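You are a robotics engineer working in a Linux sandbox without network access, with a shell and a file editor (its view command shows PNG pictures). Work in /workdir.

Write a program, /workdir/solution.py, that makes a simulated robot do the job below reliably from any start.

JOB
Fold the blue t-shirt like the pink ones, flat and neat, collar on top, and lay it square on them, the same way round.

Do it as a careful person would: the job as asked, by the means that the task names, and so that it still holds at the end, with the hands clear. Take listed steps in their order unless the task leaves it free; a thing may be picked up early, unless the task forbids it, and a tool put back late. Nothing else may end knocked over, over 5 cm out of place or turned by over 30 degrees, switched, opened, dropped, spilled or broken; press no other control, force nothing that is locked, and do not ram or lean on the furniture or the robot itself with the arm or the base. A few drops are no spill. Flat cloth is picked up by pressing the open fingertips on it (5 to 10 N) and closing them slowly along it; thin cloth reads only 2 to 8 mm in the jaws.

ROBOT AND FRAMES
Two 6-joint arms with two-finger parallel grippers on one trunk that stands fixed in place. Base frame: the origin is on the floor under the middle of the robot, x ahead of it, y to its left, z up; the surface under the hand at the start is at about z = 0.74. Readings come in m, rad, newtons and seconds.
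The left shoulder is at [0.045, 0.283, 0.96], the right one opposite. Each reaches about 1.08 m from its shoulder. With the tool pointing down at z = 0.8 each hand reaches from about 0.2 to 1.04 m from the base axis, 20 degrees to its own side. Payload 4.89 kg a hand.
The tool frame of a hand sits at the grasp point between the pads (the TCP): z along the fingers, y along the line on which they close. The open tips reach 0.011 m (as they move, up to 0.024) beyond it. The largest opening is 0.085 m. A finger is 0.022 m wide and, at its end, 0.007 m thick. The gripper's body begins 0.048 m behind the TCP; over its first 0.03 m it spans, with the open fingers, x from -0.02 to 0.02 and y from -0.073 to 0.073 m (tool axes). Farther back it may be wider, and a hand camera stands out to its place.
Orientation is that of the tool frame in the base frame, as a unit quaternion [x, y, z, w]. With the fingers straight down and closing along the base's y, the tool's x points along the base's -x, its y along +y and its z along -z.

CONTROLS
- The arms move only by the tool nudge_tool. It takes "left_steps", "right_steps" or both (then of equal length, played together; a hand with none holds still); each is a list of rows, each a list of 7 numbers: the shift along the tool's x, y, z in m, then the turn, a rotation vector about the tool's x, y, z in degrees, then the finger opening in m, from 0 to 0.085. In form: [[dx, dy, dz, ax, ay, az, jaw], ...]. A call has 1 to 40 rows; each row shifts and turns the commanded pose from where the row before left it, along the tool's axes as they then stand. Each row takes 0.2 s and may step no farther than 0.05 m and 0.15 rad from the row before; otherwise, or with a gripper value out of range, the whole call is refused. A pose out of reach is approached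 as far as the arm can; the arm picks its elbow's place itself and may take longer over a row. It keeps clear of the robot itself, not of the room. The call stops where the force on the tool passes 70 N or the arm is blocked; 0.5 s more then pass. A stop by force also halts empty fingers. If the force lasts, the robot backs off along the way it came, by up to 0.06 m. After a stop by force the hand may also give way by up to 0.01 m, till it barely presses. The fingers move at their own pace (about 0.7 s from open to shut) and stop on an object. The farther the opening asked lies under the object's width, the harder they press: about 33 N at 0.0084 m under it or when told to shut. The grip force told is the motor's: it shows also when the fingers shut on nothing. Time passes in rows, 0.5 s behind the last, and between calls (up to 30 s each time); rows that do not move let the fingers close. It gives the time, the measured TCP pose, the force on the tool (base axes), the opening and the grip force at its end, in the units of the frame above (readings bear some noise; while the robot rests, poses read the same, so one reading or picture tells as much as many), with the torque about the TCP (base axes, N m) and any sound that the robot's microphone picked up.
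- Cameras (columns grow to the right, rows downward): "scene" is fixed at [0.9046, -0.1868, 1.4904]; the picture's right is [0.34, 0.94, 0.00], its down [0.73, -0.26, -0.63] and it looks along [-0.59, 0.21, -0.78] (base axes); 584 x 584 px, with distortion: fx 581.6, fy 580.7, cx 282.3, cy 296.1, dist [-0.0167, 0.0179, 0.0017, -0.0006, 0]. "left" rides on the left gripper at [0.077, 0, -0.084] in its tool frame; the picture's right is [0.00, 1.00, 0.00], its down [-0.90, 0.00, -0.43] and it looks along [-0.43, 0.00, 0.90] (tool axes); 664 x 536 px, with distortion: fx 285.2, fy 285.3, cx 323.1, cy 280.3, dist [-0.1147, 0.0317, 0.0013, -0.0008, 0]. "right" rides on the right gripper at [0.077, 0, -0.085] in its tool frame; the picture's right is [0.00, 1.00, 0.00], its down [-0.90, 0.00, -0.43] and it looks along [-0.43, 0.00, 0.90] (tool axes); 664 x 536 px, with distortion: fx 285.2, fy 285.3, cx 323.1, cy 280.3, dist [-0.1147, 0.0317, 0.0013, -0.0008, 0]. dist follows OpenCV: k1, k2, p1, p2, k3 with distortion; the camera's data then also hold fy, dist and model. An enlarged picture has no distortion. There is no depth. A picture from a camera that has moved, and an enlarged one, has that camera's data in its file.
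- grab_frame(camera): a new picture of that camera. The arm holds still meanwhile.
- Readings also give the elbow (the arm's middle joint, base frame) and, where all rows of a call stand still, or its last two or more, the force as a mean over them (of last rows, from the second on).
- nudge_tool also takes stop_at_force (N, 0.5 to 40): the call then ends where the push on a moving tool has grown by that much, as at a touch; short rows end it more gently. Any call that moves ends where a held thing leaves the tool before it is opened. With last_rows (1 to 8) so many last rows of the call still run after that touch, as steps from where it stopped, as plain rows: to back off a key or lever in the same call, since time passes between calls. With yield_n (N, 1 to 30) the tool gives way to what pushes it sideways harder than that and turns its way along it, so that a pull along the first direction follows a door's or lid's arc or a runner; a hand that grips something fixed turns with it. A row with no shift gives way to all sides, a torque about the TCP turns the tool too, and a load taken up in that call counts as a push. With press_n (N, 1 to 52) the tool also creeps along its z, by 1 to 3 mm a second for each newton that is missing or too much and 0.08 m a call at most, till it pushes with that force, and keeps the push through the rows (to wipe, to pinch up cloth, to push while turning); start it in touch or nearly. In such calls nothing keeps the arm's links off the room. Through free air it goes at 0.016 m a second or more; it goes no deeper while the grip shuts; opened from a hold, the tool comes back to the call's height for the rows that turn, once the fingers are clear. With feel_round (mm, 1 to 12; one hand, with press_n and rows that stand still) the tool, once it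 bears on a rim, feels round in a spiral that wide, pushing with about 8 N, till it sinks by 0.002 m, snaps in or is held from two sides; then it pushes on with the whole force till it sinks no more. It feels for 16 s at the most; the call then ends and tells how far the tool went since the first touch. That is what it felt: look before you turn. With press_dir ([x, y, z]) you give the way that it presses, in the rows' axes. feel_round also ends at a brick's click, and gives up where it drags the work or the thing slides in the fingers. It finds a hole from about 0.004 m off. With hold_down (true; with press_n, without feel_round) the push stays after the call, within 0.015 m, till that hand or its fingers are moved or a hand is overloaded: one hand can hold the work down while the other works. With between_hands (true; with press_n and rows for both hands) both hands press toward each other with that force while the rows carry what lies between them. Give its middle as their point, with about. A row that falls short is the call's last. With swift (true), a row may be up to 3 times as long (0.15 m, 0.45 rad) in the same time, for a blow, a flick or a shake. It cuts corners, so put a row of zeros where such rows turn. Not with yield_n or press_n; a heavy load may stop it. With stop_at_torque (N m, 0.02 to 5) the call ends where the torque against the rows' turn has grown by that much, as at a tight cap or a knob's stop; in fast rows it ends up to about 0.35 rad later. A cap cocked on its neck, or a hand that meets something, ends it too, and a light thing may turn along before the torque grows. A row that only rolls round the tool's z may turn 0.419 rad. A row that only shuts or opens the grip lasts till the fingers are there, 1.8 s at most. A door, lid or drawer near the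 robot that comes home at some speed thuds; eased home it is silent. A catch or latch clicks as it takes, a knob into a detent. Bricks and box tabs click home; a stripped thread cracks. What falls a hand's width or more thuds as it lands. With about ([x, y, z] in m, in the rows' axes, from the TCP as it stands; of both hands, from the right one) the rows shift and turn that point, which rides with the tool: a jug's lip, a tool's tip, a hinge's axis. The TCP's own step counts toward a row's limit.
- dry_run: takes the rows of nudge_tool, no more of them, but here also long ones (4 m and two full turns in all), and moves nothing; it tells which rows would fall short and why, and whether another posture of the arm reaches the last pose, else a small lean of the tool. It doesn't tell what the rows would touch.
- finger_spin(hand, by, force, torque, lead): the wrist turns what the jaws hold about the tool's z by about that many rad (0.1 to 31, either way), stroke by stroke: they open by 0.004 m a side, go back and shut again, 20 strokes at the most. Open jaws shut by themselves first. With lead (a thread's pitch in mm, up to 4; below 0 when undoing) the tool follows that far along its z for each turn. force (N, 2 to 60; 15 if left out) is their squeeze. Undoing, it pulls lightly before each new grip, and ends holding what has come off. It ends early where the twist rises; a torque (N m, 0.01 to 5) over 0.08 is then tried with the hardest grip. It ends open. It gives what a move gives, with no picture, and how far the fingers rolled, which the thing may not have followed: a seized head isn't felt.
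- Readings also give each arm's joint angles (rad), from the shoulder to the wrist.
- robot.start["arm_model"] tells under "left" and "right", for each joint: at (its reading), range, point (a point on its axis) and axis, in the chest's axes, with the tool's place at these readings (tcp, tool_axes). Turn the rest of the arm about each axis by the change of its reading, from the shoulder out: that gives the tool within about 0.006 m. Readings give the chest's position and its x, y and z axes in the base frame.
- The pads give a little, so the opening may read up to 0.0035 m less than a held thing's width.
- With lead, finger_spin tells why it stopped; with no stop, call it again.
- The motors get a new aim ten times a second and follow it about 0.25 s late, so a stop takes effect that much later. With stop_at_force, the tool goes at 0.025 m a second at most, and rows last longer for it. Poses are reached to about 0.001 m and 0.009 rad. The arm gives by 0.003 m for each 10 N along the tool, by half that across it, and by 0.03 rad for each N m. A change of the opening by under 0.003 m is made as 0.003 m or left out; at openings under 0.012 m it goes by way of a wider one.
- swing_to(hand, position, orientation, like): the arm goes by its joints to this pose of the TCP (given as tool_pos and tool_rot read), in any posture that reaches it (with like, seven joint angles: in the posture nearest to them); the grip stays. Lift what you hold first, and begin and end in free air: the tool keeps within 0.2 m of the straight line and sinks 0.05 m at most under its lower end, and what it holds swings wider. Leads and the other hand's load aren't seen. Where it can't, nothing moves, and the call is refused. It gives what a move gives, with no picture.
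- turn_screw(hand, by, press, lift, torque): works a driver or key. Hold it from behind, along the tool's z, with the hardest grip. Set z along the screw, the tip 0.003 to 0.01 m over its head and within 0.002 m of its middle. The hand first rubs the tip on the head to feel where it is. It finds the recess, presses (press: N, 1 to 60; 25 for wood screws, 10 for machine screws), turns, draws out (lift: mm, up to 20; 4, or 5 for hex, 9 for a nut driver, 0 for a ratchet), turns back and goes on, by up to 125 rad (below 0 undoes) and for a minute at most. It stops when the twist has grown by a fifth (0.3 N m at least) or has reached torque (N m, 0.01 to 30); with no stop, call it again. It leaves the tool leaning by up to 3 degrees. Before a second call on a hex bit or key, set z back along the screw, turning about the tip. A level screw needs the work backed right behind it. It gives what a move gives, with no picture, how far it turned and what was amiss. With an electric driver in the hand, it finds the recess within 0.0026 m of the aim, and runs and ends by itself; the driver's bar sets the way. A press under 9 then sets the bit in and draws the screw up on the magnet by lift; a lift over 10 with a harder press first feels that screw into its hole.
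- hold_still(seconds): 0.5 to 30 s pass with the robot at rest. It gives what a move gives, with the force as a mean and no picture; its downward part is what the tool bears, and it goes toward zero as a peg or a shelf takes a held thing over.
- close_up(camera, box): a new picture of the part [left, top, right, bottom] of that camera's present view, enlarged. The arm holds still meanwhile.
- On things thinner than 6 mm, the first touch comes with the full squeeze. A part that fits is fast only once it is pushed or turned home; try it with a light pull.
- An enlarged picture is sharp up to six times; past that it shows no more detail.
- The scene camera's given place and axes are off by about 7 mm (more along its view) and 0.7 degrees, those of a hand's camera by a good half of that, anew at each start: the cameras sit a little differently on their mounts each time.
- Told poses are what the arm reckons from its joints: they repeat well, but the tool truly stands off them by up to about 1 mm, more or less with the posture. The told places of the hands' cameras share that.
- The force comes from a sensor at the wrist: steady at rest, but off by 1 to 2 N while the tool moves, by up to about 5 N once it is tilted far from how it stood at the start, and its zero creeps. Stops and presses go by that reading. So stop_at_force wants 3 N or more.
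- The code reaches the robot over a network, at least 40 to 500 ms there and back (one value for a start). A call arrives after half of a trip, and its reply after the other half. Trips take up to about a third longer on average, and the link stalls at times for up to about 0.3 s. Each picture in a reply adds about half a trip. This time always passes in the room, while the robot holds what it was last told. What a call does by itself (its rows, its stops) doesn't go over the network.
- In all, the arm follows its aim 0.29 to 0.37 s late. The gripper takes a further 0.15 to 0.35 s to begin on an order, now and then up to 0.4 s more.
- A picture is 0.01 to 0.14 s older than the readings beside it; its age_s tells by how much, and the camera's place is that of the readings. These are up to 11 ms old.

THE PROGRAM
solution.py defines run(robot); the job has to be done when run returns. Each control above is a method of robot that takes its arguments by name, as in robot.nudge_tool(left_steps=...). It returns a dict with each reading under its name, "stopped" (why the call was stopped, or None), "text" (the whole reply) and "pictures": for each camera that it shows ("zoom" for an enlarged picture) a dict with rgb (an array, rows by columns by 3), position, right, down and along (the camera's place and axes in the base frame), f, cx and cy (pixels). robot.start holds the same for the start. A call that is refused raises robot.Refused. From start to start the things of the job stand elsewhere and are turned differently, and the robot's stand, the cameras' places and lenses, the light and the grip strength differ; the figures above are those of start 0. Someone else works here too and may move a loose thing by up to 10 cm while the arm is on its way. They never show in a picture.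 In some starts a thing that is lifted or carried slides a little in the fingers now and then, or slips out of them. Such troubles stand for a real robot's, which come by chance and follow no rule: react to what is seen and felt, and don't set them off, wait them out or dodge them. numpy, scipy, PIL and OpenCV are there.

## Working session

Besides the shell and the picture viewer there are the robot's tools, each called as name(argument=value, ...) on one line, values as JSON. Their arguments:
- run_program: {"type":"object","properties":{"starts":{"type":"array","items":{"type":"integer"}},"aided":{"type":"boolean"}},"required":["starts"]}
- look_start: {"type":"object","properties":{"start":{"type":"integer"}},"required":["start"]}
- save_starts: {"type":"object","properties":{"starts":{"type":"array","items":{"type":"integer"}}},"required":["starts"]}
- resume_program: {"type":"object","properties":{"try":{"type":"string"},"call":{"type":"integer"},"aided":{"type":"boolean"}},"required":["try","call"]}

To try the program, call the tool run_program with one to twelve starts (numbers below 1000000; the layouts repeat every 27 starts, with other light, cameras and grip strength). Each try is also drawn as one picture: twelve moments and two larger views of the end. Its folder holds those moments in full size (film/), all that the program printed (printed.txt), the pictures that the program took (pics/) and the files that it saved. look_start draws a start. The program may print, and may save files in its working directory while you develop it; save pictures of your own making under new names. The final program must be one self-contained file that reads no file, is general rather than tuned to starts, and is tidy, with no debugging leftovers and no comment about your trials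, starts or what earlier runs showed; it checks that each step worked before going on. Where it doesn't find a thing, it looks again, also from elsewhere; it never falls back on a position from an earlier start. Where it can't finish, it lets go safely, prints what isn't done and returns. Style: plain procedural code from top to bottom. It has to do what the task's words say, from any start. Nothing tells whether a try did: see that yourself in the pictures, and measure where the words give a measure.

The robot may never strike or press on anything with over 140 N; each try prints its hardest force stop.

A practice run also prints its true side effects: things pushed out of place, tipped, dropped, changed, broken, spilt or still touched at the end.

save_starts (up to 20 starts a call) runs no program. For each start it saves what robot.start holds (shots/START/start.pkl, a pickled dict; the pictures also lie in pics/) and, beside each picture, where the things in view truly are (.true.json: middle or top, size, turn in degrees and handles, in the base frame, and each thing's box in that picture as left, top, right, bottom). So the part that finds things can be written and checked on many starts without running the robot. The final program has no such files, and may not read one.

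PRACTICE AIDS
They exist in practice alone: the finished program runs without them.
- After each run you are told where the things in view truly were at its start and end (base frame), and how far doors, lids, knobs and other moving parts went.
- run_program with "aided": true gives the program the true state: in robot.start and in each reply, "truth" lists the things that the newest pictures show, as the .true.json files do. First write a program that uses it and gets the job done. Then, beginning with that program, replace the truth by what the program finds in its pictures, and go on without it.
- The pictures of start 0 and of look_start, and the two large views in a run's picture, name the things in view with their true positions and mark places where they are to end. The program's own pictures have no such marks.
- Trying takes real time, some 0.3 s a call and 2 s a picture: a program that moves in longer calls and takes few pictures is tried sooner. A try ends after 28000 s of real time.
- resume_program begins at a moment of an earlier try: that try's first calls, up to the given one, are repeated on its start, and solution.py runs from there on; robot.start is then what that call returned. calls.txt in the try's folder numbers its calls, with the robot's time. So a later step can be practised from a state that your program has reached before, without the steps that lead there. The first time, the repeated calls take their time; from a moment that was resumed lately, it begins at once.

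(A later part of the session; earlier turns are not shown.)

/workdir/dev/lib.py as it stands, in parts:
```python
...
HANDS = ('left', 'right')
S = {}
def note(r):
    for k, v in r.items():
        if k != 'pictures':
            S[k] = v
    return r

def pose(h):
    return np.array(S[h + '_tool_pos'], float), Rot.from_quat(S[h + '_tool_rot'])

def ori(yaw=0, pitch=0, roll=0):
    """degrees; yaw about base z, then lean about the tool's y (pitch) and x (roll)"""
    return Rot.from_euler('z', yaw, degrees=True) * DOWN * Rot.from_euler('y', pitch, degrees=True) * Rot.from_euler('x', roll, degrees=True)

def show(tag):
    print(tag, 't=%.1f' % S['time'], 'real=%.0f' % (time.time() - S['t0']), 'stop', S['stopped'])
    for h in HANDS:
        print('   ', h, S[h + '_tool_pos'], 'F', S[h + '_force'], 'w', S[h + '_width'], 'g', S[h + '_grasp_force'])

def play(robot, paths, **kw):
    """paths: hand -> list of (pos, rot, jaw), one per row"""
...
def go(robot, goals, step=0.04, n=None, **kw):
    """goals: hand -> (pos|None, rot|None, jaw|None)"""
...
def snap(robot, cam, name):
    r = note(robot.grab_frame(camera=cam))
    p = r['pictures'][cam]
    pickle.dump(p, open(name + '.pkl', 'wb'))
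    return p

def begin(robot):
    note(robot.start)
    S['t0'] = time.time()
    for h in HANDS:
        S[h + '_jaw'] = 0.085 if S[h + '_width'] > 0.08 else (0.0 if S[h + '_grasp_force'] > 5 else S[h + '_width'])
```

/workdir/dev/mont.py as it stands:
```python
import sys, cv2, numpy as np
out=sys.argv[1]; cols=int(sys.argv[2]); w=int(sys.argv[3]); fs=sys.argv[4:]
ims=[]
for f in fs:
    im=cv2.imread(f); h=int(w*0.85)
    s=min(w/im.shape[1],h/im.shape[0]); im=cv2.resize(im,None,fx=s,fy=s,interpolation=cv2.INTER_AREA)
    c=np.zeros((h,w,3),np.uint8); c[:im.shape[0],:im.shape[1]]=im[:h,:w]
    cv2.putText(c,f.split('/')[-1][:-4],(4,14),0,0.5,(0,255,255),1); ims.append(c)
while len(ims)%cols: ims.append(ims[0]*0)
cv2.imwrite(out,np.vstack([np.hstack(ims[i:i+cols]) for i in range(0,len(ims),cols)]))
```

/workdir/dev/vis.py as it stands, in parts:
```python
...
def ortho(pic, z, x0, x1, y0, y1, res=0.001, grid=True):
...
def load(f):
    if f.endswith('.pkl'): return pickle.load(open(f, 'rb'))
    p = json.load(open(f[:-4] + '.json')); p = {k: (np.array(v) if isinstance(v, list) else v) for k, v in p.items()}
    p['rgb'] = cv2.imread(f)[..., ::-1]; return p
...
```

View /workdir/dev/m.png

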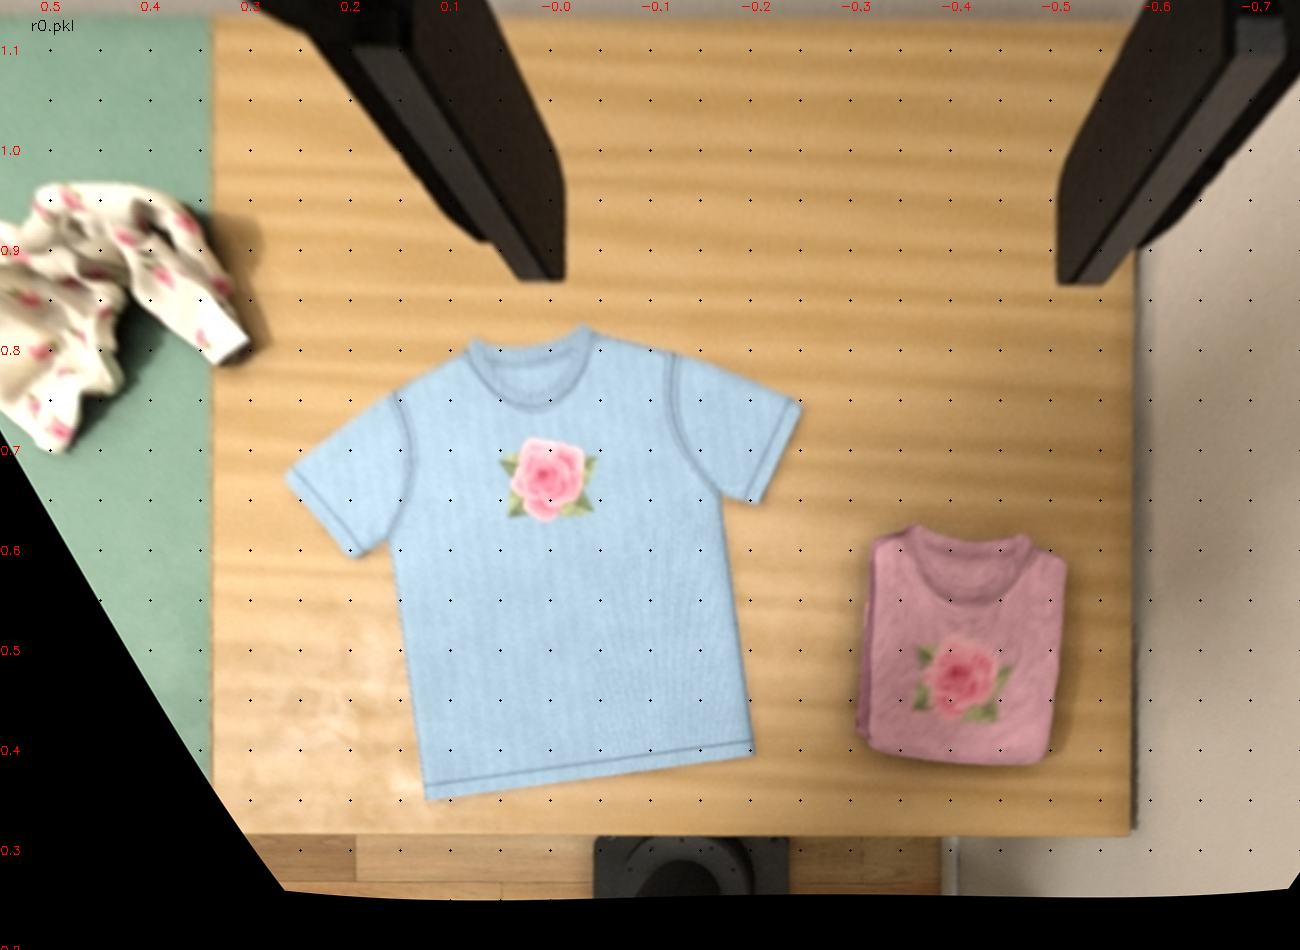

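```bash
cd /workdir && cat >> dev/lib.py <<'E'

TABLE = 0.74
TIP = 0.0245

def frame_from_truth(robot):
    T = [t for t in robot.start['truth'] if t['name'].startswith('blue')][0]
    c = np.array(T['own_corners'])[:, :2]
    hem = (c[0] + c[1]) / 2
    v = (c[0] - c[1]) / np.linalg.norm(c[0] - c[1]); u = np.array([v[1], -v[0]])
    return hem, u, v, np.degrees(np.arctan2(u[1], u[0]))

def tcp(tip, R):
    return np.array(tip, float) - R.apply([0, 0, TIP])

def pinch(robot, spots, opening=0.035, force=7, z=0.768, steps=4):
    """spots: hand -> (xy, yaw)"""
    go(robot, {h: ([*p, z + 0.03], ori(y), opening) for h, (p, y) in spots.items()}, step=0.048)
    go(robot, {h: ([*p, z], ori(y), opening) for h, (p, y) in spots.items()}, step=0.015)
    note(robot.nudge_tool(**{h + '_steps': [[0, 0, 0, 0, 0, 0, opening]] * 3 for h in spots}, press_n=force))
    show('pressed')
    note(robot.nudge_tool(**{h + '_steps': [[0, 0, 0, 0, 0, 0, float(j)] for j in np.linspace(opening, 0.0, steps + 1)[1:]] for h in spots}, press_n=force))
    for h in spots: S[h + '_jaw'] = 0
    show('shut')

def sweep(robot, keys, step=0.02, **kw):
    """keys: list of dict hand -> (tip, rot, jaw); straight lines between them"""
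    paths = {h: [] for h in keys[0]}
    cur = {h: (pose(h)[0] + pose(h)[1].apply([0, 0, TIP]), pose(h)[1]) for h in paths}
    for key in keys:
        n = 1
        for h, (q, Q, jaw) in key.items():
            p, R = cur[h]
            n = max(n, int(np.ceil(np.linalg.norm(np.array(q) - p) / step)), int(np.ceil((R.inv() * Q).magnitude() / 0.13)))
        for h, (q, Q, jaw) in key.items():
            p, R = cur[h]; q = np.array(q, float); w = (R.inv() * Q).as_rotvec()
            for k in range(1, n + 1):
                Rk = R * Rot.from_rotvec(w * k / n)
                paths[h].append((tcp(p + (q - p) * k / n, Rk), Rk, jaw))
            cur[h] = q, Q
    return play(robot, paths, **kw)

def overview(robot, name):
    go(robot, {h: ([*pose(h)[0][:2], 0.9], ori(), None) for h in HANDS}, step=0.048)
    go(robot, {'left': ([0.55, 0.2, 1.12], ori(), 0.085), 'right': ([0.6, -0.1, 1.12], ori(), 0.085)}, step=0.048)
    snap(robot, 'right', name); snap(robot, 'scene', 's')
E
cat > dev/e2.py <<'E'
def run(robot):
    begin(robot)
    hem, u, v, yaw = frame_from_truth(robot)
    for side, far, near in ((1, 'left', 'right'), (-1, 'right', 'left')):
        V = 0.0945
        U = {far: 0.405, near: 0.02}
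        at = lambda h, vv, zz, du=0: [*(hem + u * (U[h] + (du if h == far else -du)) + v * side * vv), TABLE + zz]
        go(robot, {h: ([*at(h, V, 0)[:2], 0.9], ori(yaw), 0.035) for h in U}, step=0.048)
        pinch(robot, {h: (at(h, V, 0)[:2], yaw) for h in U})
        lean = ori(yaw, 0, side * 35)
        print('lean z', lean.apply([0, 0, 1]), 'side', side)
        sweep(robot, [{h: (at(h, V - 0.02, 0.03, 0.002), ori(yaw), 0) for h in U}, {h: (at(h, V - 0.15, 0.16, 0.003), lean, 0) for h in U}], step=0.025)
        show('top'); snap(robot, 'scene', 's'); snap(robot, near, 's')
        sweep(robot, [{h: (at(h, V - 0.075, 0.07, 0.003), lean, 0) for h in U}])
        snap(robot, 'scene', 's'); snap(robot, near, 's')
        sweep(robot, [{h: (at(h, V - 0.012, 0.012, 0.003), lean, 0) for h in U}])
        show('down'); snap(robot, 'scene', 's'); snap(robot, near, 's')
        sweep(robot, [{h: (at(h, V - 0.012, 0.014, 0.003), lean, 0.02) for h in U}, {h: (at(h, V + 0.03, 0.05, 0.003), lean, 0.02) for h in U}])
        overview(robot, 'o%d' % side)
    show('end')
E
python3 -c "
exec(open('dev/lib.py').read())
print(ori(0,0,35).apply([0,0,1]), ori(0,35,0).apply([0,0,1]))"
cat dev/lib.py dev/e2.py > solution.py
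```

```text
[ 0.         -0.57357644 -0.81915204] [-0.57357644  0.         -0.81915204]
```

run_program(starts=[4], aided=true)

```text
start 4: the program ran to its end; ended at 52 s after 38 calls; force stops 0; side effects: none; picture: runs/005_start4/film.png
truly, at the start (base frame, m): blue t-shirt middle [0.6, -0.007, 0.742], its own corners (two of the hem, then the upper outer ends) [[0.347, 0.125, 0.742], [0.394, -0.204, 0.742], [0.749, -0.24, 0.743], [0.678, 0.259, 0.743]], the middle of its top edge [0.801, 0.022, 0.742], 100% lying open; folded pink t-shirt middle [0.504, -0.403, 0.771], turned -95.0 degrees; floral cloth middle [0.844, 0.425, 0.766], its own corners [[0.887, 0.381, 0.74], [0.797, 0.287, 0.758], [0.712, 0.505, 0.74], [0.859, 0.607, 0.74]], 29% lying open; folded pink t-shirt middle [0.514, -0.405, 0.75], turned -97.0 degrees
truly, at the end (base frame, m): blue t-shirt middle [0.602, -0.006, 0.747], its own corners (two of the hem, then the upper outer ends) [[0.372, 0.001, 0.741], [0.385, -0.103, 0.742], [0.713, 0.041, 0.746], [0.712, -0.038, 0.741]], the middle of its top edge [0.799, 0.025, 0.742], 57% lying open
pressed t=6.9 real=17 stop None
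    left [0.7588, 0.1112, 0.7649] F [-1.2, 0.5, 8.2] w 0.0348 g 0.3
    right [0.3772, 0.0569, 0.7652] F [-0.7, -0.5, 7.4] w 0.0352 g 0.9
shut t=15.1 real=67 stop None
    left [0.7586, 0.111, 0.7662] F [-0.9, 0.0, 6.8] w 0.0044 g 5.2
    right [0.3772, 0.0575, 0.7664] F [0.8, -0.2, 6.8] w 0.0036 g 32.3
lean z [ 0.08111596 -0.5678117  -0.81915204] side 1
top t=17.8 real=122 stop None
    left [0.7789, -0.0227, 0.916] F [-1.0, 0.8, 0.2] w 0.004 g 5.3
    right [0.394, -0.0786, 0.9166] F [1.7, -0.1, -1.8] w 0.0036 g 31.3
down t=22.2 real=218 stop None
    left [0.7597, 0.1139, 0.7729] F [-0.4, 0.6, 0.5] w 0.004 g 4.8
    right [0.3738, 0.0579, 0.7725] F [1.3, -0.3, -1.3] w 0.0036 g 31.7
pressed t=35.5 real=279 stop None
    left [0.4039, -0.1304, 0.7654] F [-0.2, 1.0, 7.9] w 0.0352 g 0.7
    right [0.7849, -0.075, 0.7651] F [-1.4, -0.6, 8.0] w 0.0356 g 0.7
shut t=38.4 real=336 stop None
    left [0.4042, -0.1302, 0.7664] F [1.4, -0.5, 6.5] w 0.0036 g 33.6
    right [0.7852, -0.0747, 0.7663] F [-1.6, -0.1, 7.7] w 0.0036 g 28.7
lean z [-0.08111596  0.5678117  -0.81915204] side -1
top t=41.2 real=396 stop None
    left [0.3818, 0.0021, 0.9159] F [0.5, -1.9, -0.4] w 0.0036 g 33.7
    right [0.7672, 0.0591, 0.9161] F [-1.0, 0.5, 1.9] w 0.0036 g 27.8
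down t=45.5 real=482 stop None
    left [0.4013, -0.1325, 0.7722] F [0.6, -0.8, 0.3] w 0.0036 g 34.2
    right [0.7885, -0.0766, 0.7714] F [-0.4, 0.9, 2.7] w 0.0032 g 27.8
end t=51.9 real=517 stop None
    left [0.5506, 0.2012, 1.1183] F [-0.3, -0.2, -0.3] w 0.0852 g 0.1
    right [0.6008, -0.0997, 1.1204] F [0.7, 0.3, -0.2] w 0.0852 g 0.1
```

```bash
cd /workdir; ls runs/005_start4/pics/*.png | wc -l; python3 dev/mont.py dev/m.png 4 480 $(ls runs/005_start4/pics/*.png | tail -n +4)
```

```text
19
```

View /workdir/dev/m.png

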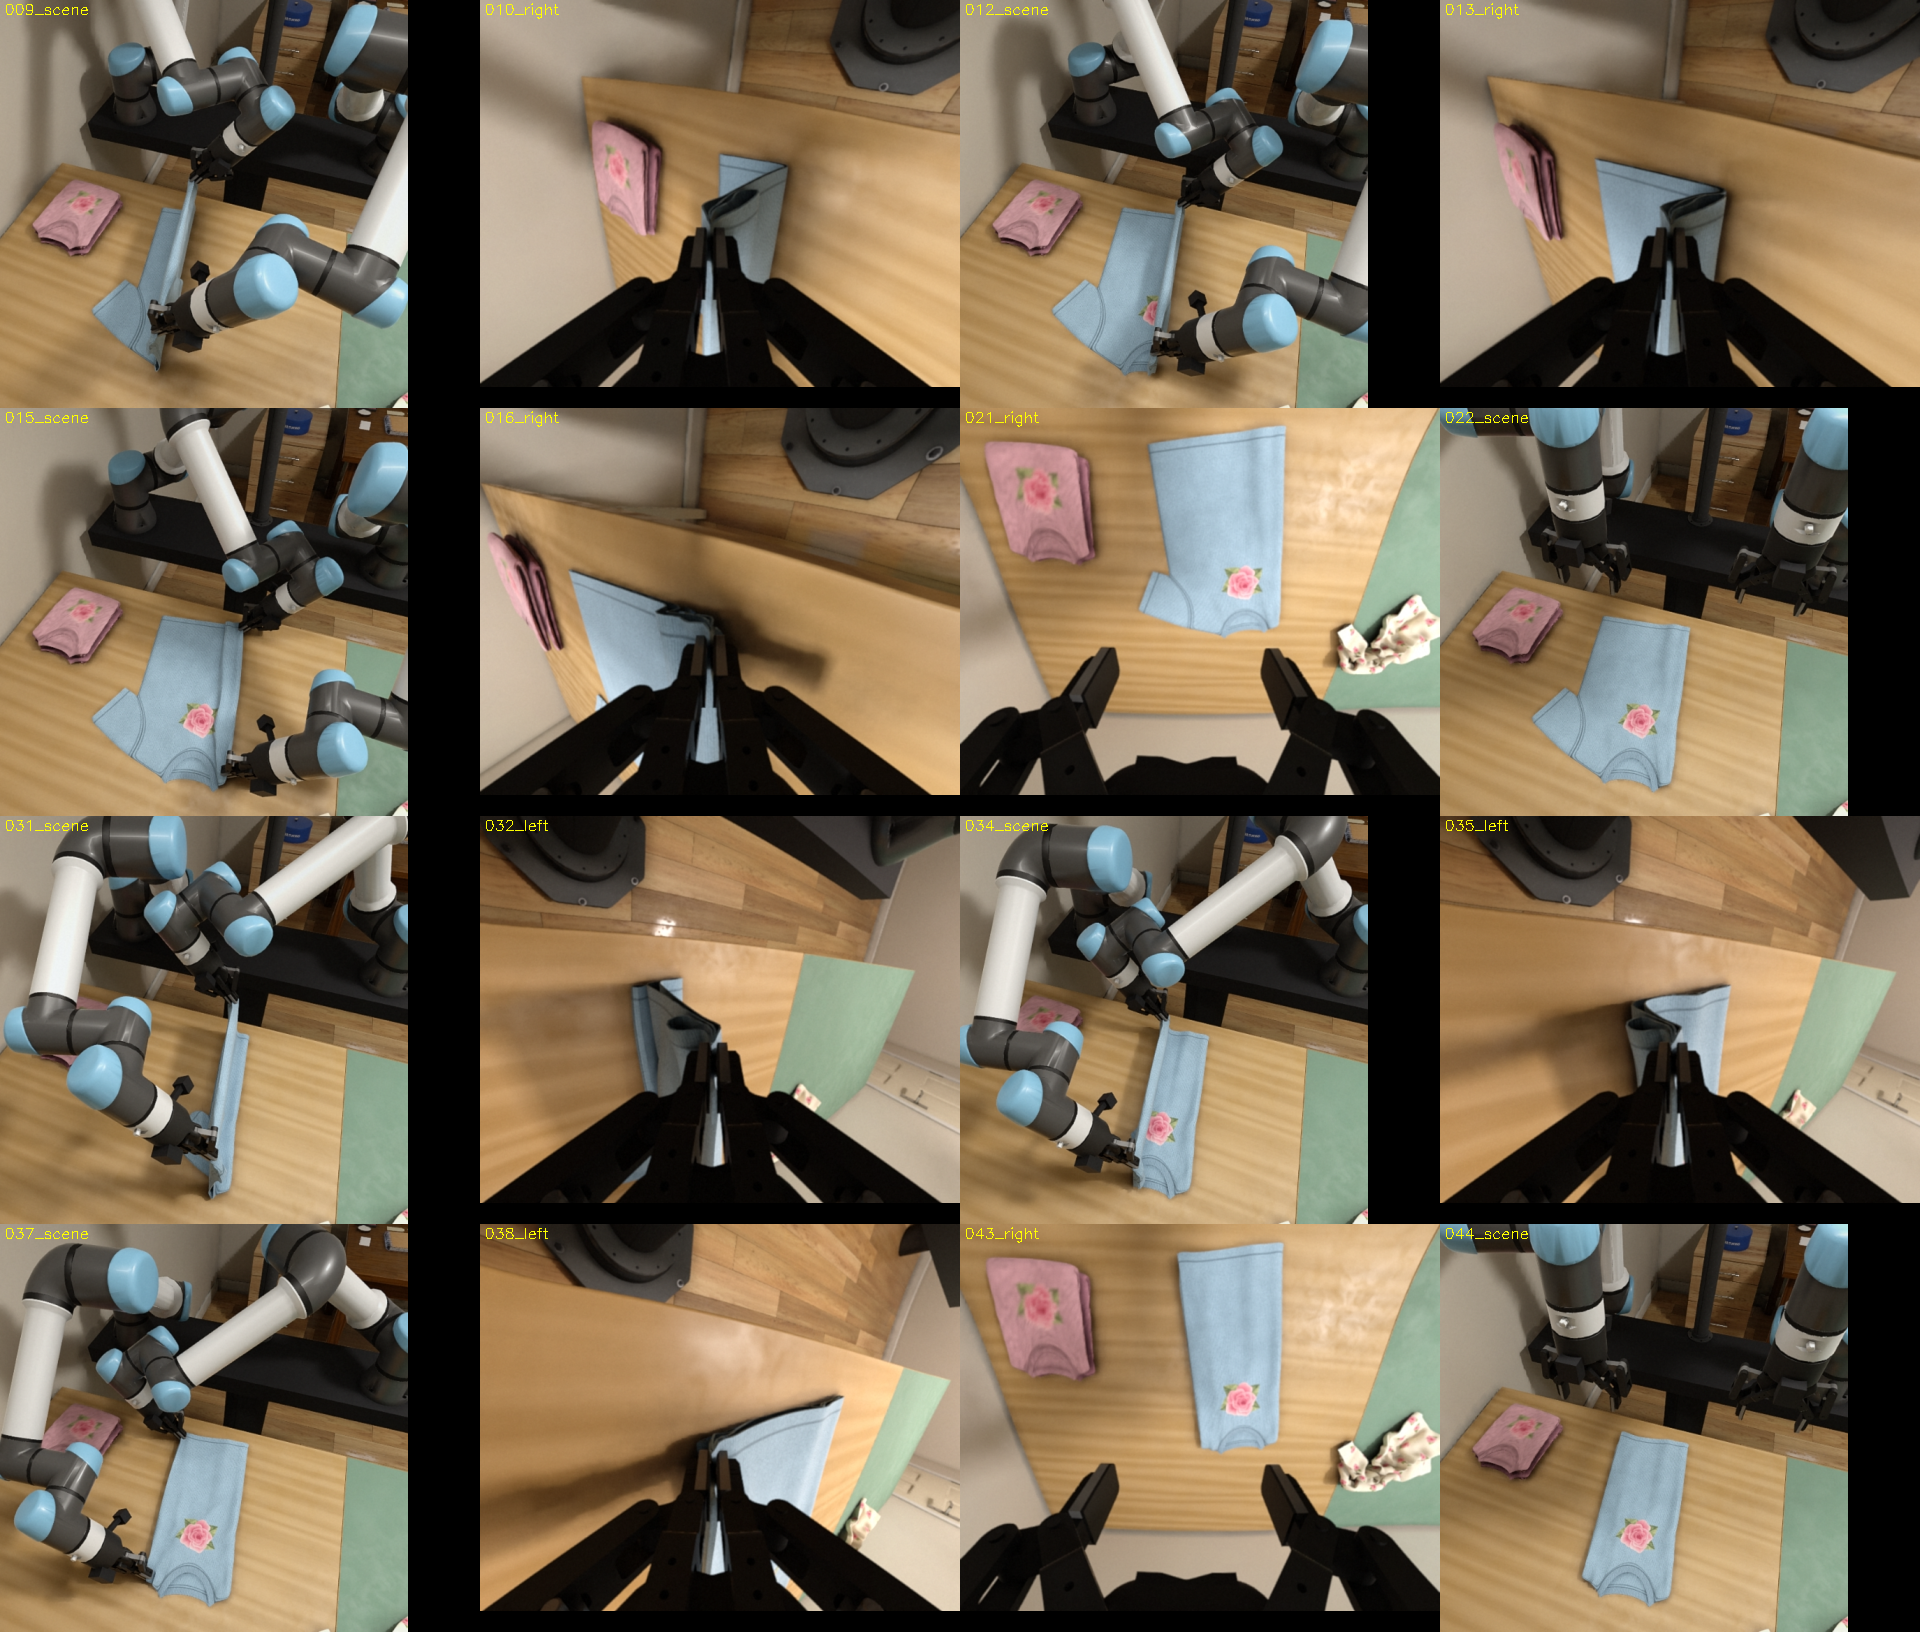

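```bash
cd /workdir && python3 dev/vis.py 0.745 0.3 0.87 -0.28 0.17 0.0007 2 runs/005_start4/o1.pkl runs/005_start4/o-1.pkl; cat runs/005_start4/calls.txt | tr '\n' ';'
```

```text
1 2.9 s nudge_tool;2 4.2 s nudge_tool;3 5.6 s nudge_tool;4 6.9 s nudge_tool;5 15.1 s nudge_tool;6 17.8 s nudge_tool;7 17.9 s grab_frame;8 18.1 s grab_frame;9 20.1 s nudge_tool;10 20.2 s grab_frame;11 20.4 s grab_frame;12 22.2 s nudge_tool;13 22.3 s grab_frame;14 22.5 s grab_frame;15 24.1 s nudge_tool;16 25.9 s nudge_tool;17 28.3 s nudge_tool;18 28.4 s grab_frame;19 28.7 s grab_frame;20 31.5 s nudge_tool;21 32.8 s nudge_tool;22 34.1 s nudge_tool;23 35.5 s nudge_tool;24 38.4 s nudge_tool;25 41.2 s nudge_tool;26 41.3 s grab_frame;27 41.4 s grab_frame;28 43.5 s nudge_tool;29 43.6 s grab_frame;30 43.7 s grab_frame;31 45.5 s nudge_tool;32 45.6 s grab_frame;33 45.8 s grab_frame;34 47.4 s nudge_tool;35 49.2 s nudge_tool;36 51.9 s nudge_tool;37 52.0 s grab_frame;38 52.2 s grab_frame;
```

View /workdir/dev/m.png

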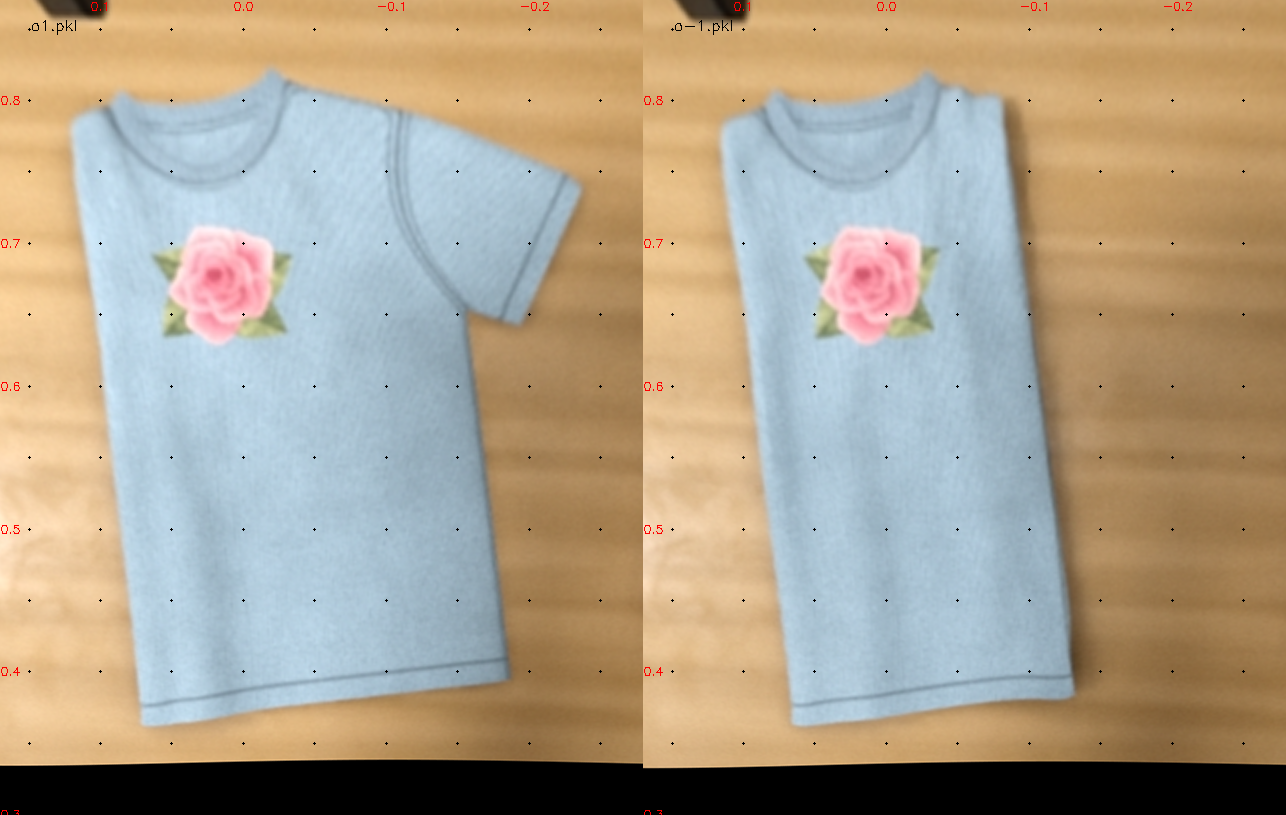

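```bash
cd /workdir && cat > dev/kin.py <<'E'
import numpy as np, pickle, json
from scipy.spatial.transform import Rotation as Rot
def wrist(hand, tip, R):
    """returns reach use (m, limit .817), wrist1 point, plane normal (towards tool side), W"""
    s = 1 if hand == 'left' else -1
    base = np.array([0.06, 0.42 * s, 0.96])
    z = R.apply([0, 0, 1]); W = np.array(tip) - z * (0.242 + 0.0245)
    d = W - base; r = np.hypot(d[0], d[1])
    a = np.arctan2(d[1], d[0]) + s * np.arcsin(0.134 / r)
    e = np.array([np.cos(a), np.sin(a), 0]); n = s * np.array([np.sin(a), -np.cos(a), 0])
    w = np.cross(n, z); w /= np.linalg.norm(w); w *= -s if True else 1
    if np.cross(n, [0, 0, -1.]) @ e * -s > 0: w = -w
    W1 = W + 0.1 * w - 0.127 * n
    return np.linalg.norm(W1 - base), W1, n, W
if __name__ == '__main__':
    import sys; sys.path.insert(0, 'dev')
    from vis import *
    exec(open('dev/lib.py').read())
    print(wrist('right', [0.5345, -0.2919, 1.0159 - .0245], ori()), wrist('left', [0.5082, 0.2361, 1.0516 - .0245], ori()))
    for s in range(27):
        d = pickle.load(open(f'shots/{s}/start.pkl', 'rb'))
        T = json.load(open(f'shots/{s}/pics/000_right.true.json'))['things']
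        p = max([t for t in T if 'pink' in t['name']], key=lambda t: t['centre'][2])
        im = ortho(d['pictures']['right'], 0.74, 0.66, 0.78, -0.8, -0.5, 0.001, False).astype(float).mean(0)
        g = im.sum(1); k = np.argmin(g[5:-5] - (g[:-10] + g[10:]) / 2) + 5; wall = -0.5 - k / 1000
        c = np.array(p['centre'][:2]); a = np.radians(p['yaw'] + 90); u = np.array([np.cos(a), np.sin(a)]); v = np.array([-u[1], u[0]])
        out = []
        for vv in (-0.075, 0):
            for uu, zz in ((0.115, 1.01), (-0.1, 0.8)):
                _, W1, n, W = wrist('right', [*(c + u * uu + v * vv), zz], ori(np.degrees(a), -35))
                out.append((W1 - 0.02 * n)[1] - 0.04 - wall)
        L = [wrist('left', [*(c + u * 0.115 + v * 0.075), 1.01], ori(np.degrees(a), -l))[0] for l in (35, 60)]
        print(s, 'pile', c, 'wall %.3f gap %.3f' % (wall, c[1] - wall), 'wall clearance', np.round(out, 3), 'left reach', np.round(L, 3))
E
python3 dev/kin.py
```

```text
(np.float64(0.4773088416949809), array([ 0.43292596, -0.41764464,  1.2579    ]), array([ 0.01245508,  0.99992243, -0.        ]), array([ 0.5345, -0.2919,  1.2579])) (np.float64(0.49494680294245896), array([0.42262424, 0.3732342 , 1.2936    ]), array([-0.10889426, -0.99405334,  0.        ]), array([0.5082, 0.2361, 1.2936]))
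0 pile [ 0.577 -0.392] wall -0.581 gap 0.189 wall clearance [-0.016  0.06   0.034  0.097] left reach [0.822 0.766]
1 pile [ 0.495 -0.443] wall -0.585 gap 0.142 wall clearance [-0.047  0.078  0.001  0.09 ] left reach [0.814 0.772]
2 pile [ 0.583 -0.486] wall -0.678 gap 0.192 wall clearance [0.001 0.084 0.054 0.116] left reach [0.893 0.85 ]
3 pile [ 0.545 -0.451] wall -0.625 gap 0.174 wall clearance [-0.016  0.085  0.033  0.099] left reach [0.848 0.8  ]
4 pile [ 0.504 -0.403] wall -0.587 gap 0.184 wall clearance [-0.02   0.085  0.029  0.085] left reach [0.784 0.74 ]
5 pile [ 0.47  -0.381] wall -0.579 gap 0.198 wall clearance [-0.013  0.106  0.036  0.115] left reach [0.749 0.71 ]
6 pile [ 0.536 -0.416] wall -0.587 gap 0.171 wall clearance [-0.033  0.053  0.018  0.068] left reach [0.811 0.766]
7 pile [ 0.538 -0.417] wall -0.590 gap 0.173 wall clearance [-0.026  0.066  0.024  0.08 ] left reach [0.817 0.767]
8 pile [ 0.54  -0.411] wall -0.575 gap 0.164 wall clearance [-0.049  0.013  0.004  0.044] left reach [0.806 0.768]
9 pile [ 0.449 -0.403] wall -0.583 gap 0.180 wall clearance [-0.016  0.153  0.029  0.187] left reach [0.759 0.719]
10 pile [ 0.531 -0.451] wall -0.635 gap 0.184 wall clearance [-0.015  0.055  0.037  0.097] left reach [0.836 0.8  ]
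11 pile [ 0.51  -0.353] wall -0.588 gap 0.235 wall clearance [0.016 0.088 0.068 0.101] left reach [0.747 0.698]
12 pile [ 0.5   -0.472] wall -0.626 gap 0.154 wall clearance [-0.033  0.048  0.018  0.104] left reach [0.841 0.807]
13 pile [ 0.502 -0.406] wall -0.582 gap 0.176 wall clearance [-0.025  0.086  0.024  0.081] left reach [0.787 0.741]
14 pile [ 0.52  -0.418] wall -0.581 gap 0.163 wall clearance [-0.047  0.007  0.005  0.053] left reach [0.804 0.77 ]
15 pile [ 0.622 -0.397] wall -0.588 gap 0.191 wall clearance [-0.038 -0.025  0.02   0.019] left reach [0.837 0.801]
16 pile [ 0.507 -0.389] wall -0.578 gap 0.189 wall clearance [-0.032 -0.032  0.017  0.029] left reach [0.783 0.765]
17 pile [ 0.525 -0.381] wall -0.577 gap 0.196 wall clearance [-0.03  -0.048  0.019  0.009] left reach [0.787 0.772]
18 pile [ 0.538 -0.441] wall -0.586 gap 0.145 wall clearance [-0.053  0.037 -0.002  0.058] left reach [0.832 0.79 ]
19 pile [ 0.542 -0.481] wall -0.632 gap 0.151 wall clearance [-0.032  0.073  0.017  0.094] left reach [0.87  0.825]
20 pile [ 0.582 -0.377] wall -0.601 gap 0.224 wall clearance [-0.002  0.038  0.054  0.071] left reach [0.8   0.758]
21 pile [ 0.525 -0.383] wall -0.595 gap 0.212 wall clearance [0.002 0.082 0.052 0.095] left reach [0.78  0.731]
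22 pile [ 0.472 -0.361] wall -0.573 gap 0.212 wall clearance [0.    0.119 0.048 0.088] left reach [0.734 0.687]
23 pile [ 0.625 -0.439] wall -0.580 gap 0.141 wall clearance [-0.069 -0.013 -0.013  0.025] left reach [0.876 0.832]
24 pile [ 0.53  -0.405] wall -0.587 gap 0.182 wall clearance [-0.032  0.029  0.021  0.062] left reach [0.797 0.759]
25 pile [ 0.371 -0.53 ] wall -0.689 gap 0.159 wall clearance [0.036 0.121 0.089 0.217] left reach [0.851 0.827]
26 pile [ 0.506 -0.532] wall -0.684 gap 0.152 wall clearance [-0.009  0.115  0.04   0.154] left reach [0.896 0.857]
```

```bash
cd /workdir && cat >> dev/lib.py <<'E'

def lean(R, d, deg):
    """R leaned so that the fingers point towards the level direction d"""
    return Rot.from_rotvec(np.cross([0, 0, -1], [*d, 0]) * np.radians(deg)) * R

def axes(deg):
    a = np.radians(deg); return np.array([np.cos(a), np.sin(a)]), np.array([-np.sin(a), np.cos(a)])
E
cat > dev/e3.py <<'E'
def run(robot):
    begin(robot)
    hem = np.array([0.373, -0.0325]); yaw = 6.7; u, v = axes(yaw)
    V = {'left': 0.07, 'right': -0.07}; Y = {'left': yaw - 90, 'right': yaw + 90}
    at = lambda h, uu, zz, k=1.0: [*(hem + u * uu + v * V[h] * k), TABLE + zz]
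    F = 0.213
    go(robot, {h: ([*at(h, F, 0, 1.5)[:2], 0.95], ori(Y[h]), 0.04) for h in V}, step=0.048)
    pinch(robot, {h: (at(h, F, 0)[:2], Y[h]) for h in V}, opening=0.04, z=0.772)
    L = {h: lean(ori(Y[h]), u, 35) for h in V}
    sweep(robot, [{h: (at(h, F + 0.01, 0.03, 1.02), ori(Y[h]), 0) for h in V}, {h: (at(h, F + 0.17, 0.25, 1.03), L[h], 0) for h in V}], step=0.025)
    show('top'); snap(robot, 'scene', 's')
    sweep(robot, [{h: (at(h, F + 0.155, 0.21, 1.03), L[h], 0) for h in V}, {h: (at(h, F + 0.05, 0.11, 1.03), L[h], 0) for h in V}])
    snap(robot, 'scene', 's')
    sweep(robot, [{h: (at(h, F - 0.05, 0.02, 1.03), L[h], 0) for h in V}])
    show('down'); snap(robot, 'scene', 's'); snap(robot, 'left', 's')
    sweep(robot, [{h: (at(h, F - 0.05, 0.02, 1.03), L[h], 0.028) for h in V}, {h: (at(h, F - 0.1, 0.06, 1.03), L[h], 0.028) for h in V}])
    go(robot, {h: (pose(h)[0] + [0, 0.05 * np.sign(V[h]), 0.1], None, None) for h in V})
    overview(robot, 'o')
    show('end')
E
cat dev/lib.py dev/e3.py > solution.py
```

```text
(no output)
```

resume_program(try="runs/005_start4", call=38, aided=true)

```text
start 4: the program ran to its end; ended at 86 s after 18 calls; force stops 0; side effects: none; picture: runs/006_start4/film.png
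truly, at the start (base frame, m): blue t-shirt middle [0.6, -0.007, 0.742], its own corners (two of the hem, then the upper outer ends) [[0.347, 0.125, 0.742], [0.394, -0.204, 0.742], [0.749, -0.24, 0.743], [0.678, 0.259, 0.743]], the middle of its top edge [0.801, 0.022, 0.742], 100% lying open; folded pink t-shirt middle [0.504, -0.403, 0.771], turned -95.0 degrees; floral cloth middle [0.844, 0.425, 0.766], its own corners [[0.887, 0.381, 0.74], [0.797, 0.287, 0.758], [0.712, 0.505, 0.74], [0.859, 0.607, 0.74]], 29% lying open; folded pink t-shirt middle [0.514, -0.405, 0.75], turned -97.0 degrees
truly, at the end (base frame, m): blue t-shirt middle [0.62, -0.002, 0.752], its own corners (two of the hem, then the upper outer ends) [[0.7, 0.069, 0.75], [0.716, -0.074, 0.747], [0.691, -0.017, 0.747], [0.695, 0.021, 0.745]], the middle of its top edge [0.732, 0.02, 0.742], 34% lying open
pressed t=60.3 real=13 stop None
    left [0.5765, 0.0616, 0.7668] F [-0.2, 0.2, 4.8] w 0.0408 g 0.2
    right [0.5932, -0.0773, 0.7672] F [-0.6, -0.6, 5.2] w 0.04 g 0.8
shut t=68.1 real=57 stop None
    left [0.5769, 0.0615, 0.7684] F [1.2, -0.6, 6.5] w 0.0068 g 19.7
    right [0.5929, -0.077, 0.7687] F [-1.3, 0.1, 7.1] w 0.0068 g 18.2
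top t=71.5 real=87 stop None
    left [0.7309, 0.0824, 1.0063] F [-0.1, -1.1, 0.3] w 0.0064 g 17.5
    right [0.7491, -0.062, 1.0055] F [2.4, 1.6, -0.6] w 0.006 g 15.5
down t=76.7 real=132 stop None
    left [0.5122, 0.0569, 0.78] F [0.6, -1.2, 1.2] w 0.0064 g 18.2
    right [0.5294, -0.0863, 0.7803] F [3.3, 1.1, 0.2] w 0.006 g 15.8
end t=85.5 real=154 stop None
    left [0.5489, 0.201, 1.1202] F [-0.4, -0.8, -0.2] w 0.0852 g 0.2
    right [0.5987, -0.0983, 1.121] F [0.1, -0.1, -0.2] w 0.0852 g 0.0
```

```bash
cd /workdir; ls runs/006_start4/pics/*.png; tail -3 runs/006_start4/calls.txt;  python3 dev/vis.py 0.755 0.45 0.8 -0.2 0.2 0.0006 1 runs/006_start4/o.pkl; cp dev/m.png dev/ortho.png; python3 dev/mont.py dev/m.png 3 560 $(ls runs/006_start4/pics/*.png | grep -v 000_ | grep -v right | tail -5) dev/ortho.png
```

```text
runs/006_start4/pics/047_scene.png
runs/006_start4/pics/056_scene.png
runs/006_start4/pics/058_scene.png
runs/006_start4/pics/060_scene.png
runs/006_start4/pics/061_left.png
runs/006_start4/pics/067_right.png
runs/006_start4/pics/068_scene.png
54 85.5 s nudge_tool
55 85.6 s grab_frame
56 85.8 s grab_frame
```

View /workdir/dev/m.png

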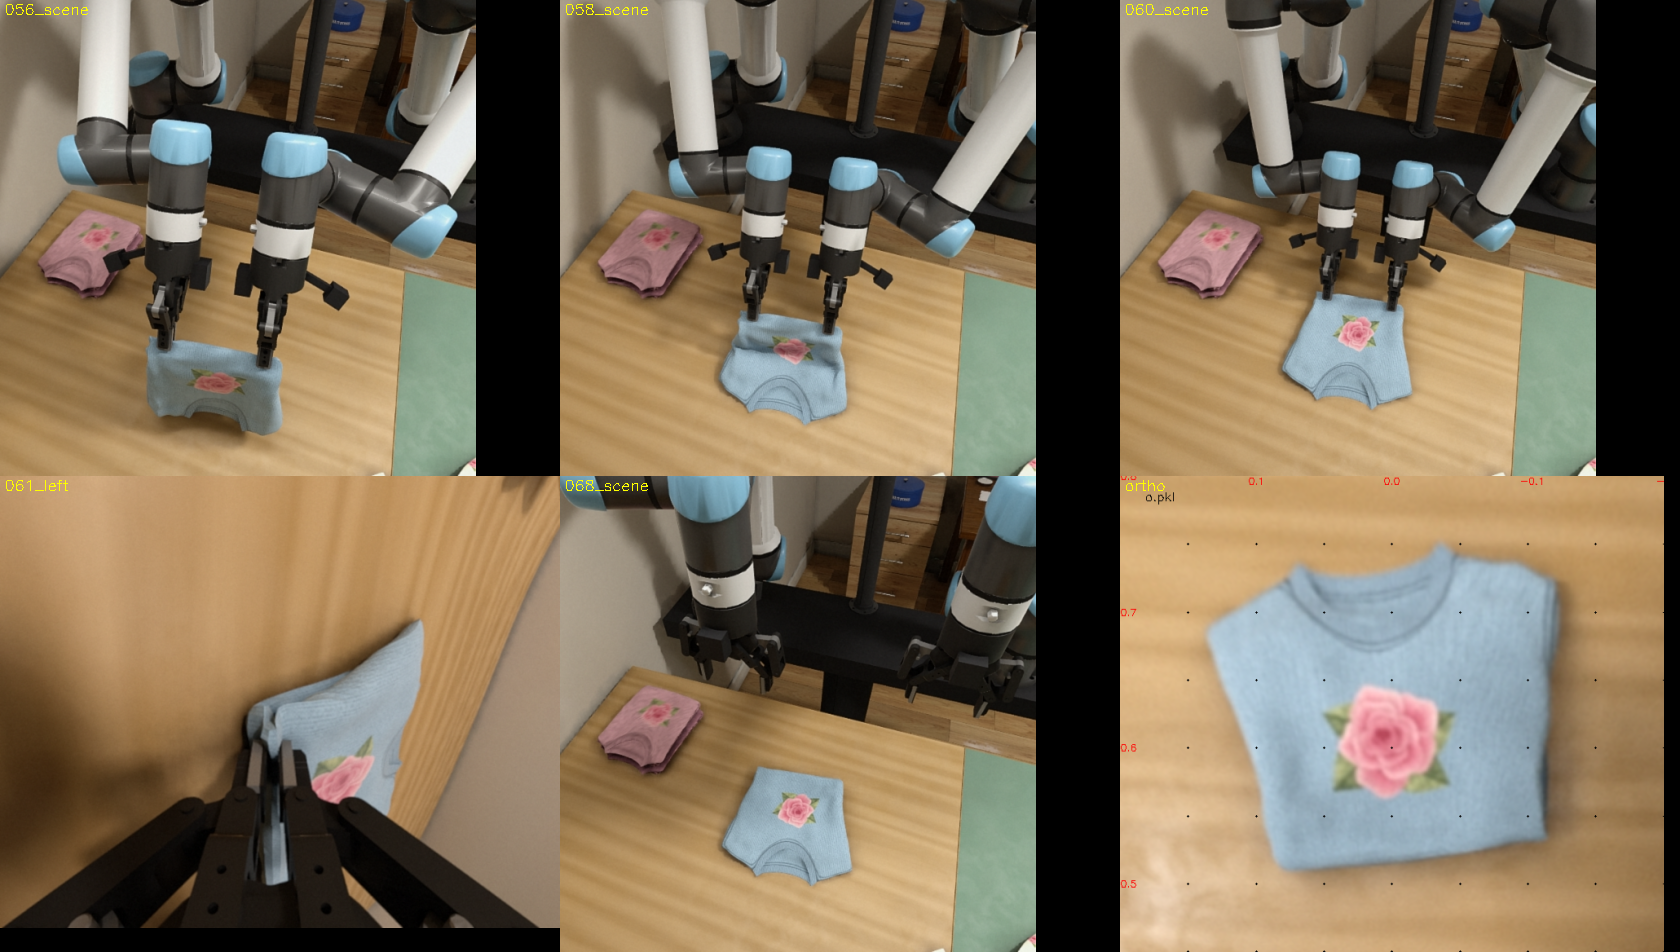

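```bash
cd /workdir
cat > dev/e4.py <<'E'
def run(robot):
    begin(robot)
    hem = np.array([0.373, -0.0325]); yaw = 6.7; u, v = axes(yaw)
    V = {'left': 0.040, 'right': -0.052}; sg = {'left': 1, 'right': -1}
    R0 = {h: lean(ori(yaw - 90 * sg[h]), -v * sg[h], 12) for h in V}
    at = lambda h, uu, zz, k=1.0: [*(hem + u * uu + v * V[h] * k), TABLE + zz]
    F = 0.213; op = 0.04
    go(robot, {h: ([*at(h, F, 0, 2.5)[:2], 0.95], R0[h], op) for h in V}, step=0.048)
    sweep(robot, [{h: (at(h, F, 0.04), R0[h], op) for h in V}], step=0.04)
    sweep(robot, [{h: (at(h, F, 0.008), R0[h], op) for h in V}], step=0.015)
    note(robot.nudge_tool(**{h + '_steps': [[0, 0, 0, 0, 0, 0, op]] * 3 for h in V}, press_n=7))
    show('pressed')
    note(robot.nudge_tool(**{h + '_steps': [[0, 0, 0, 0, 0, 0, float(j)] for j in np.linspace(op, 0.0, 5)[1:]] for h in V}, press_n=7))
    show('shut')
    L = {h: lean(R0[h], u, 35) for h in V}
    sweep(robot, [{h: (at(h, F + 0.01, 0.03, 1.02), R0[h], 0) for h in V}, {h: (at(h, F + 0.19, 0.235, 1.03), L[h], 0) for h in V}], step=0.025)
    show('top'); snap(robot, 'scene', 's')
    sweep(robot, [{h: (at(h, F + 0.175, 0.21, 1.03), L[h], 0) for h in V}, {h: (at(h, F + 0.07, 0.11, 1.03), L[h], 0) for h in V}, {h: (at(h, F - 0.03, 0.02, 1.03), L[h], 0) for h in V}])
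    show('down'); snap(robot, 'scene', 's')
    sweep(robot, [{h: (at(h, F - 0.03, 0.02, 1.03), L[h], 0.028) for h in V}, {h: (at(h, F - 0.08, 0.06, 1.03), L[h], 0.028) for h in V}])
    go(robot, {h: (pose(h)[0] + [0, 0.08 * np.sign(V[h]), 0.1], None, None) for h in V})
    overview(robot, 'o1')
    # one hand
    h = 'right'; V[h] = 0
    go(robot, {'left': ([0.45, 0.35, 1.1], ori(), None), h: ([*at(h, F - 0.03, 0)[:2], 0.9], ori(yaw + 90), 0.05)}, step=0.048)
    pinch(robot, {h: (at(h, F - 0.03, 0)[:2], yaw + 90)}, opening=0.05, z=0.774)
    snap(robot, 'scene', 's')
    L = lean(ori(yaw + 90), u, 35)
    sweep(robot, [{h: (at(h, F + 0.05, 0.11), L, 0)}], step=0.025)
    snap(robot, 'scene', 's')
    sweep(robot, [{h: (at(h, F + 0.17, 0.245), L, 0)}], step=0.025)
    snap(robot, 'scene', 's'); show('top')
    sweep(robot, [{h: (at(h, F + 0.155, 0.21), L, 0)}, {h: (at(h, F - 0.05, 0.02), L, 0)}])
    sweep(robot, [{h: (at(h, F - 0.05, 0.02), L, 0.035)}, {h: (at(h, F - 0.1, 0.06), L, 0.035)}])
    overview(robot, 'o2')
    show('end')
E
cat dev/lib.py dev/e4.py > solution.py
```

```text
(no output)
```

resume_program(try="runs/005_start4", call=38, aided=true)

```text
start 4: the program ran to its end; ended at 117 s after 31 calls; force stops 0; side effects: none; picture: runs/007_start4/film.png
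truly, at the start (base frame, m): blue t-shirt middle [0.6, -0.007, 0.742], its own corners (two of the hem, then the upper outer ends) [[0.347, 0.125, 0.742], [0.394, -0.204, 0.742], [0.749, -0.24, 0.743], [0.678, 0.259, 0.743]], the middle of its top edge [0.801, 0.022, 0.742], 100% lying open; folded pink t-shirt middle [0.504, -0.403, 0.771], turned -95.0 degrees; floral cloth middle [0.844, 0.425, 0.766], its own corners [[0.887, 0.381, 0.74], [0.797, 0.287, 0.758], [0.712, 0.505, 0.74], [0.859, 0.607, 0.74]], 29% lying open; folded pink t-shirt middle [0.514, -0.405, 0.75], turned -97.0 degrees
truly, at the end (base frame, m): blue t-shirt middle [0.621, -0.005, 0.758], its own corners (two of the hem, then the upper outer ends) [[0.693, 0.021, 0.752], [0.699, 0.001, 0.742], [0.712, -0.056, 0.741], [0.682, -0.01, 0.778]], the middle of its top edge [0.723, 0.003, 0.769], 27% lying open
pressed t=60.3 real=34 stop None
    left [0.5793, 0.0364, 0.7676] F [-0.5, 0.6, 4.0] w 0.0408 g 0.1
    right [0.5908, -0.0636, 0.7688] F [0.3, -0.2, 1.9] w 0.04 g 0.2
shut t=68.0 real=166 stop None
    left [0.5794, 0.0354, 0.7693] F [-1.5, -0.9, 6.8] w 0.0068 g 19.7
    right [0.5913, -0.0631, 0.7692] F [0.6, 0.7, 7.1] w 0.004 g 8.2
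top t=71.5 real=194 stop None
    left [0.7556, 0.0593, 0.9898] F [-0.2, -0.6, 0.5] w 0.006 g 17.6
    right [0.7679, -0.0445, 0.9904] F [2.4, 1.9, 0.0] w 0.004 g 7.4
down t=75.8 real=225 stop None
    left [0.5366, 0.0345, 0.7784] F [0.6, -1.3, 1.2] w 0.006 g 17.5
    right [0.548, -0.0709, 0.7789] F [2.9, 2.0, 1.0] w 0.004 g 8.0
pressed t=92.2 real=261 stop None
    left [0.4506, 0.3497, 1.1003] F [0.4, -0.3, 0.0] w 0.0852 g 0.1
    right [0.555, -0.0115, 0.7661] F [-0.1, 0.3, 1.2] w 0.0504 g 0.5
shut t=100.4 real=327 stop None
    left [0.4505, 0.3497, 1.1003] F [0.5, -0.1, -0.1] w 0.0852 g 0.0
    right [0.5557, -0.0106, 0.7679] F [0.7, 0.1, 7.0] w 0.0048 g 8.1
top t=105.0 real=377 stop None
    left [0.4506, 0.3497, 1.1003] F [0.0, -0.5, -0.1] w 0.0852 g 0.2
    right [0.7397, 0.0107, 1.0047] F [2.7, 1.1, -1.1] w 0.0048 g 8.5
end t=116.5 real=419 stop None
    left [0.5495, 0.1998, 1.1196] F [-0.4, 0.1, -0.1] w 0.0852 g 0.1
    right [0.5998, -0.1011, 1.1202] F [-0.1, 0.0, -0.1] w 0.0852 g 0.0
```

```bash
cd /workdir; R=runs/007_start4; for o in o1 o2; do python3 dev/vis.py 0.755 0.45 0.8 -0.2 0.2 0.0008 1 $R/$o.pkl; cp dev/m.png dev/$o.png; done; ls $R/pics/*.png | xargs -n1 basename | tr '\n' ' '; P=($(ls $R/pics/*scene.png)); python3 dev/mont.py dev/m.png 4 480 ${P[1]} ${P[2]} ${P[3]} dev/o1.png ${P[5]} ${P[6]} ${P[7]} dev/o2.png
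```

```text
048_scene.png 057_scene.png 059_scene.png 065_right.png 066_scene.png 074_scene.png 076_scene.png 078_scene.png 084_right.png 085_scene.png 
```

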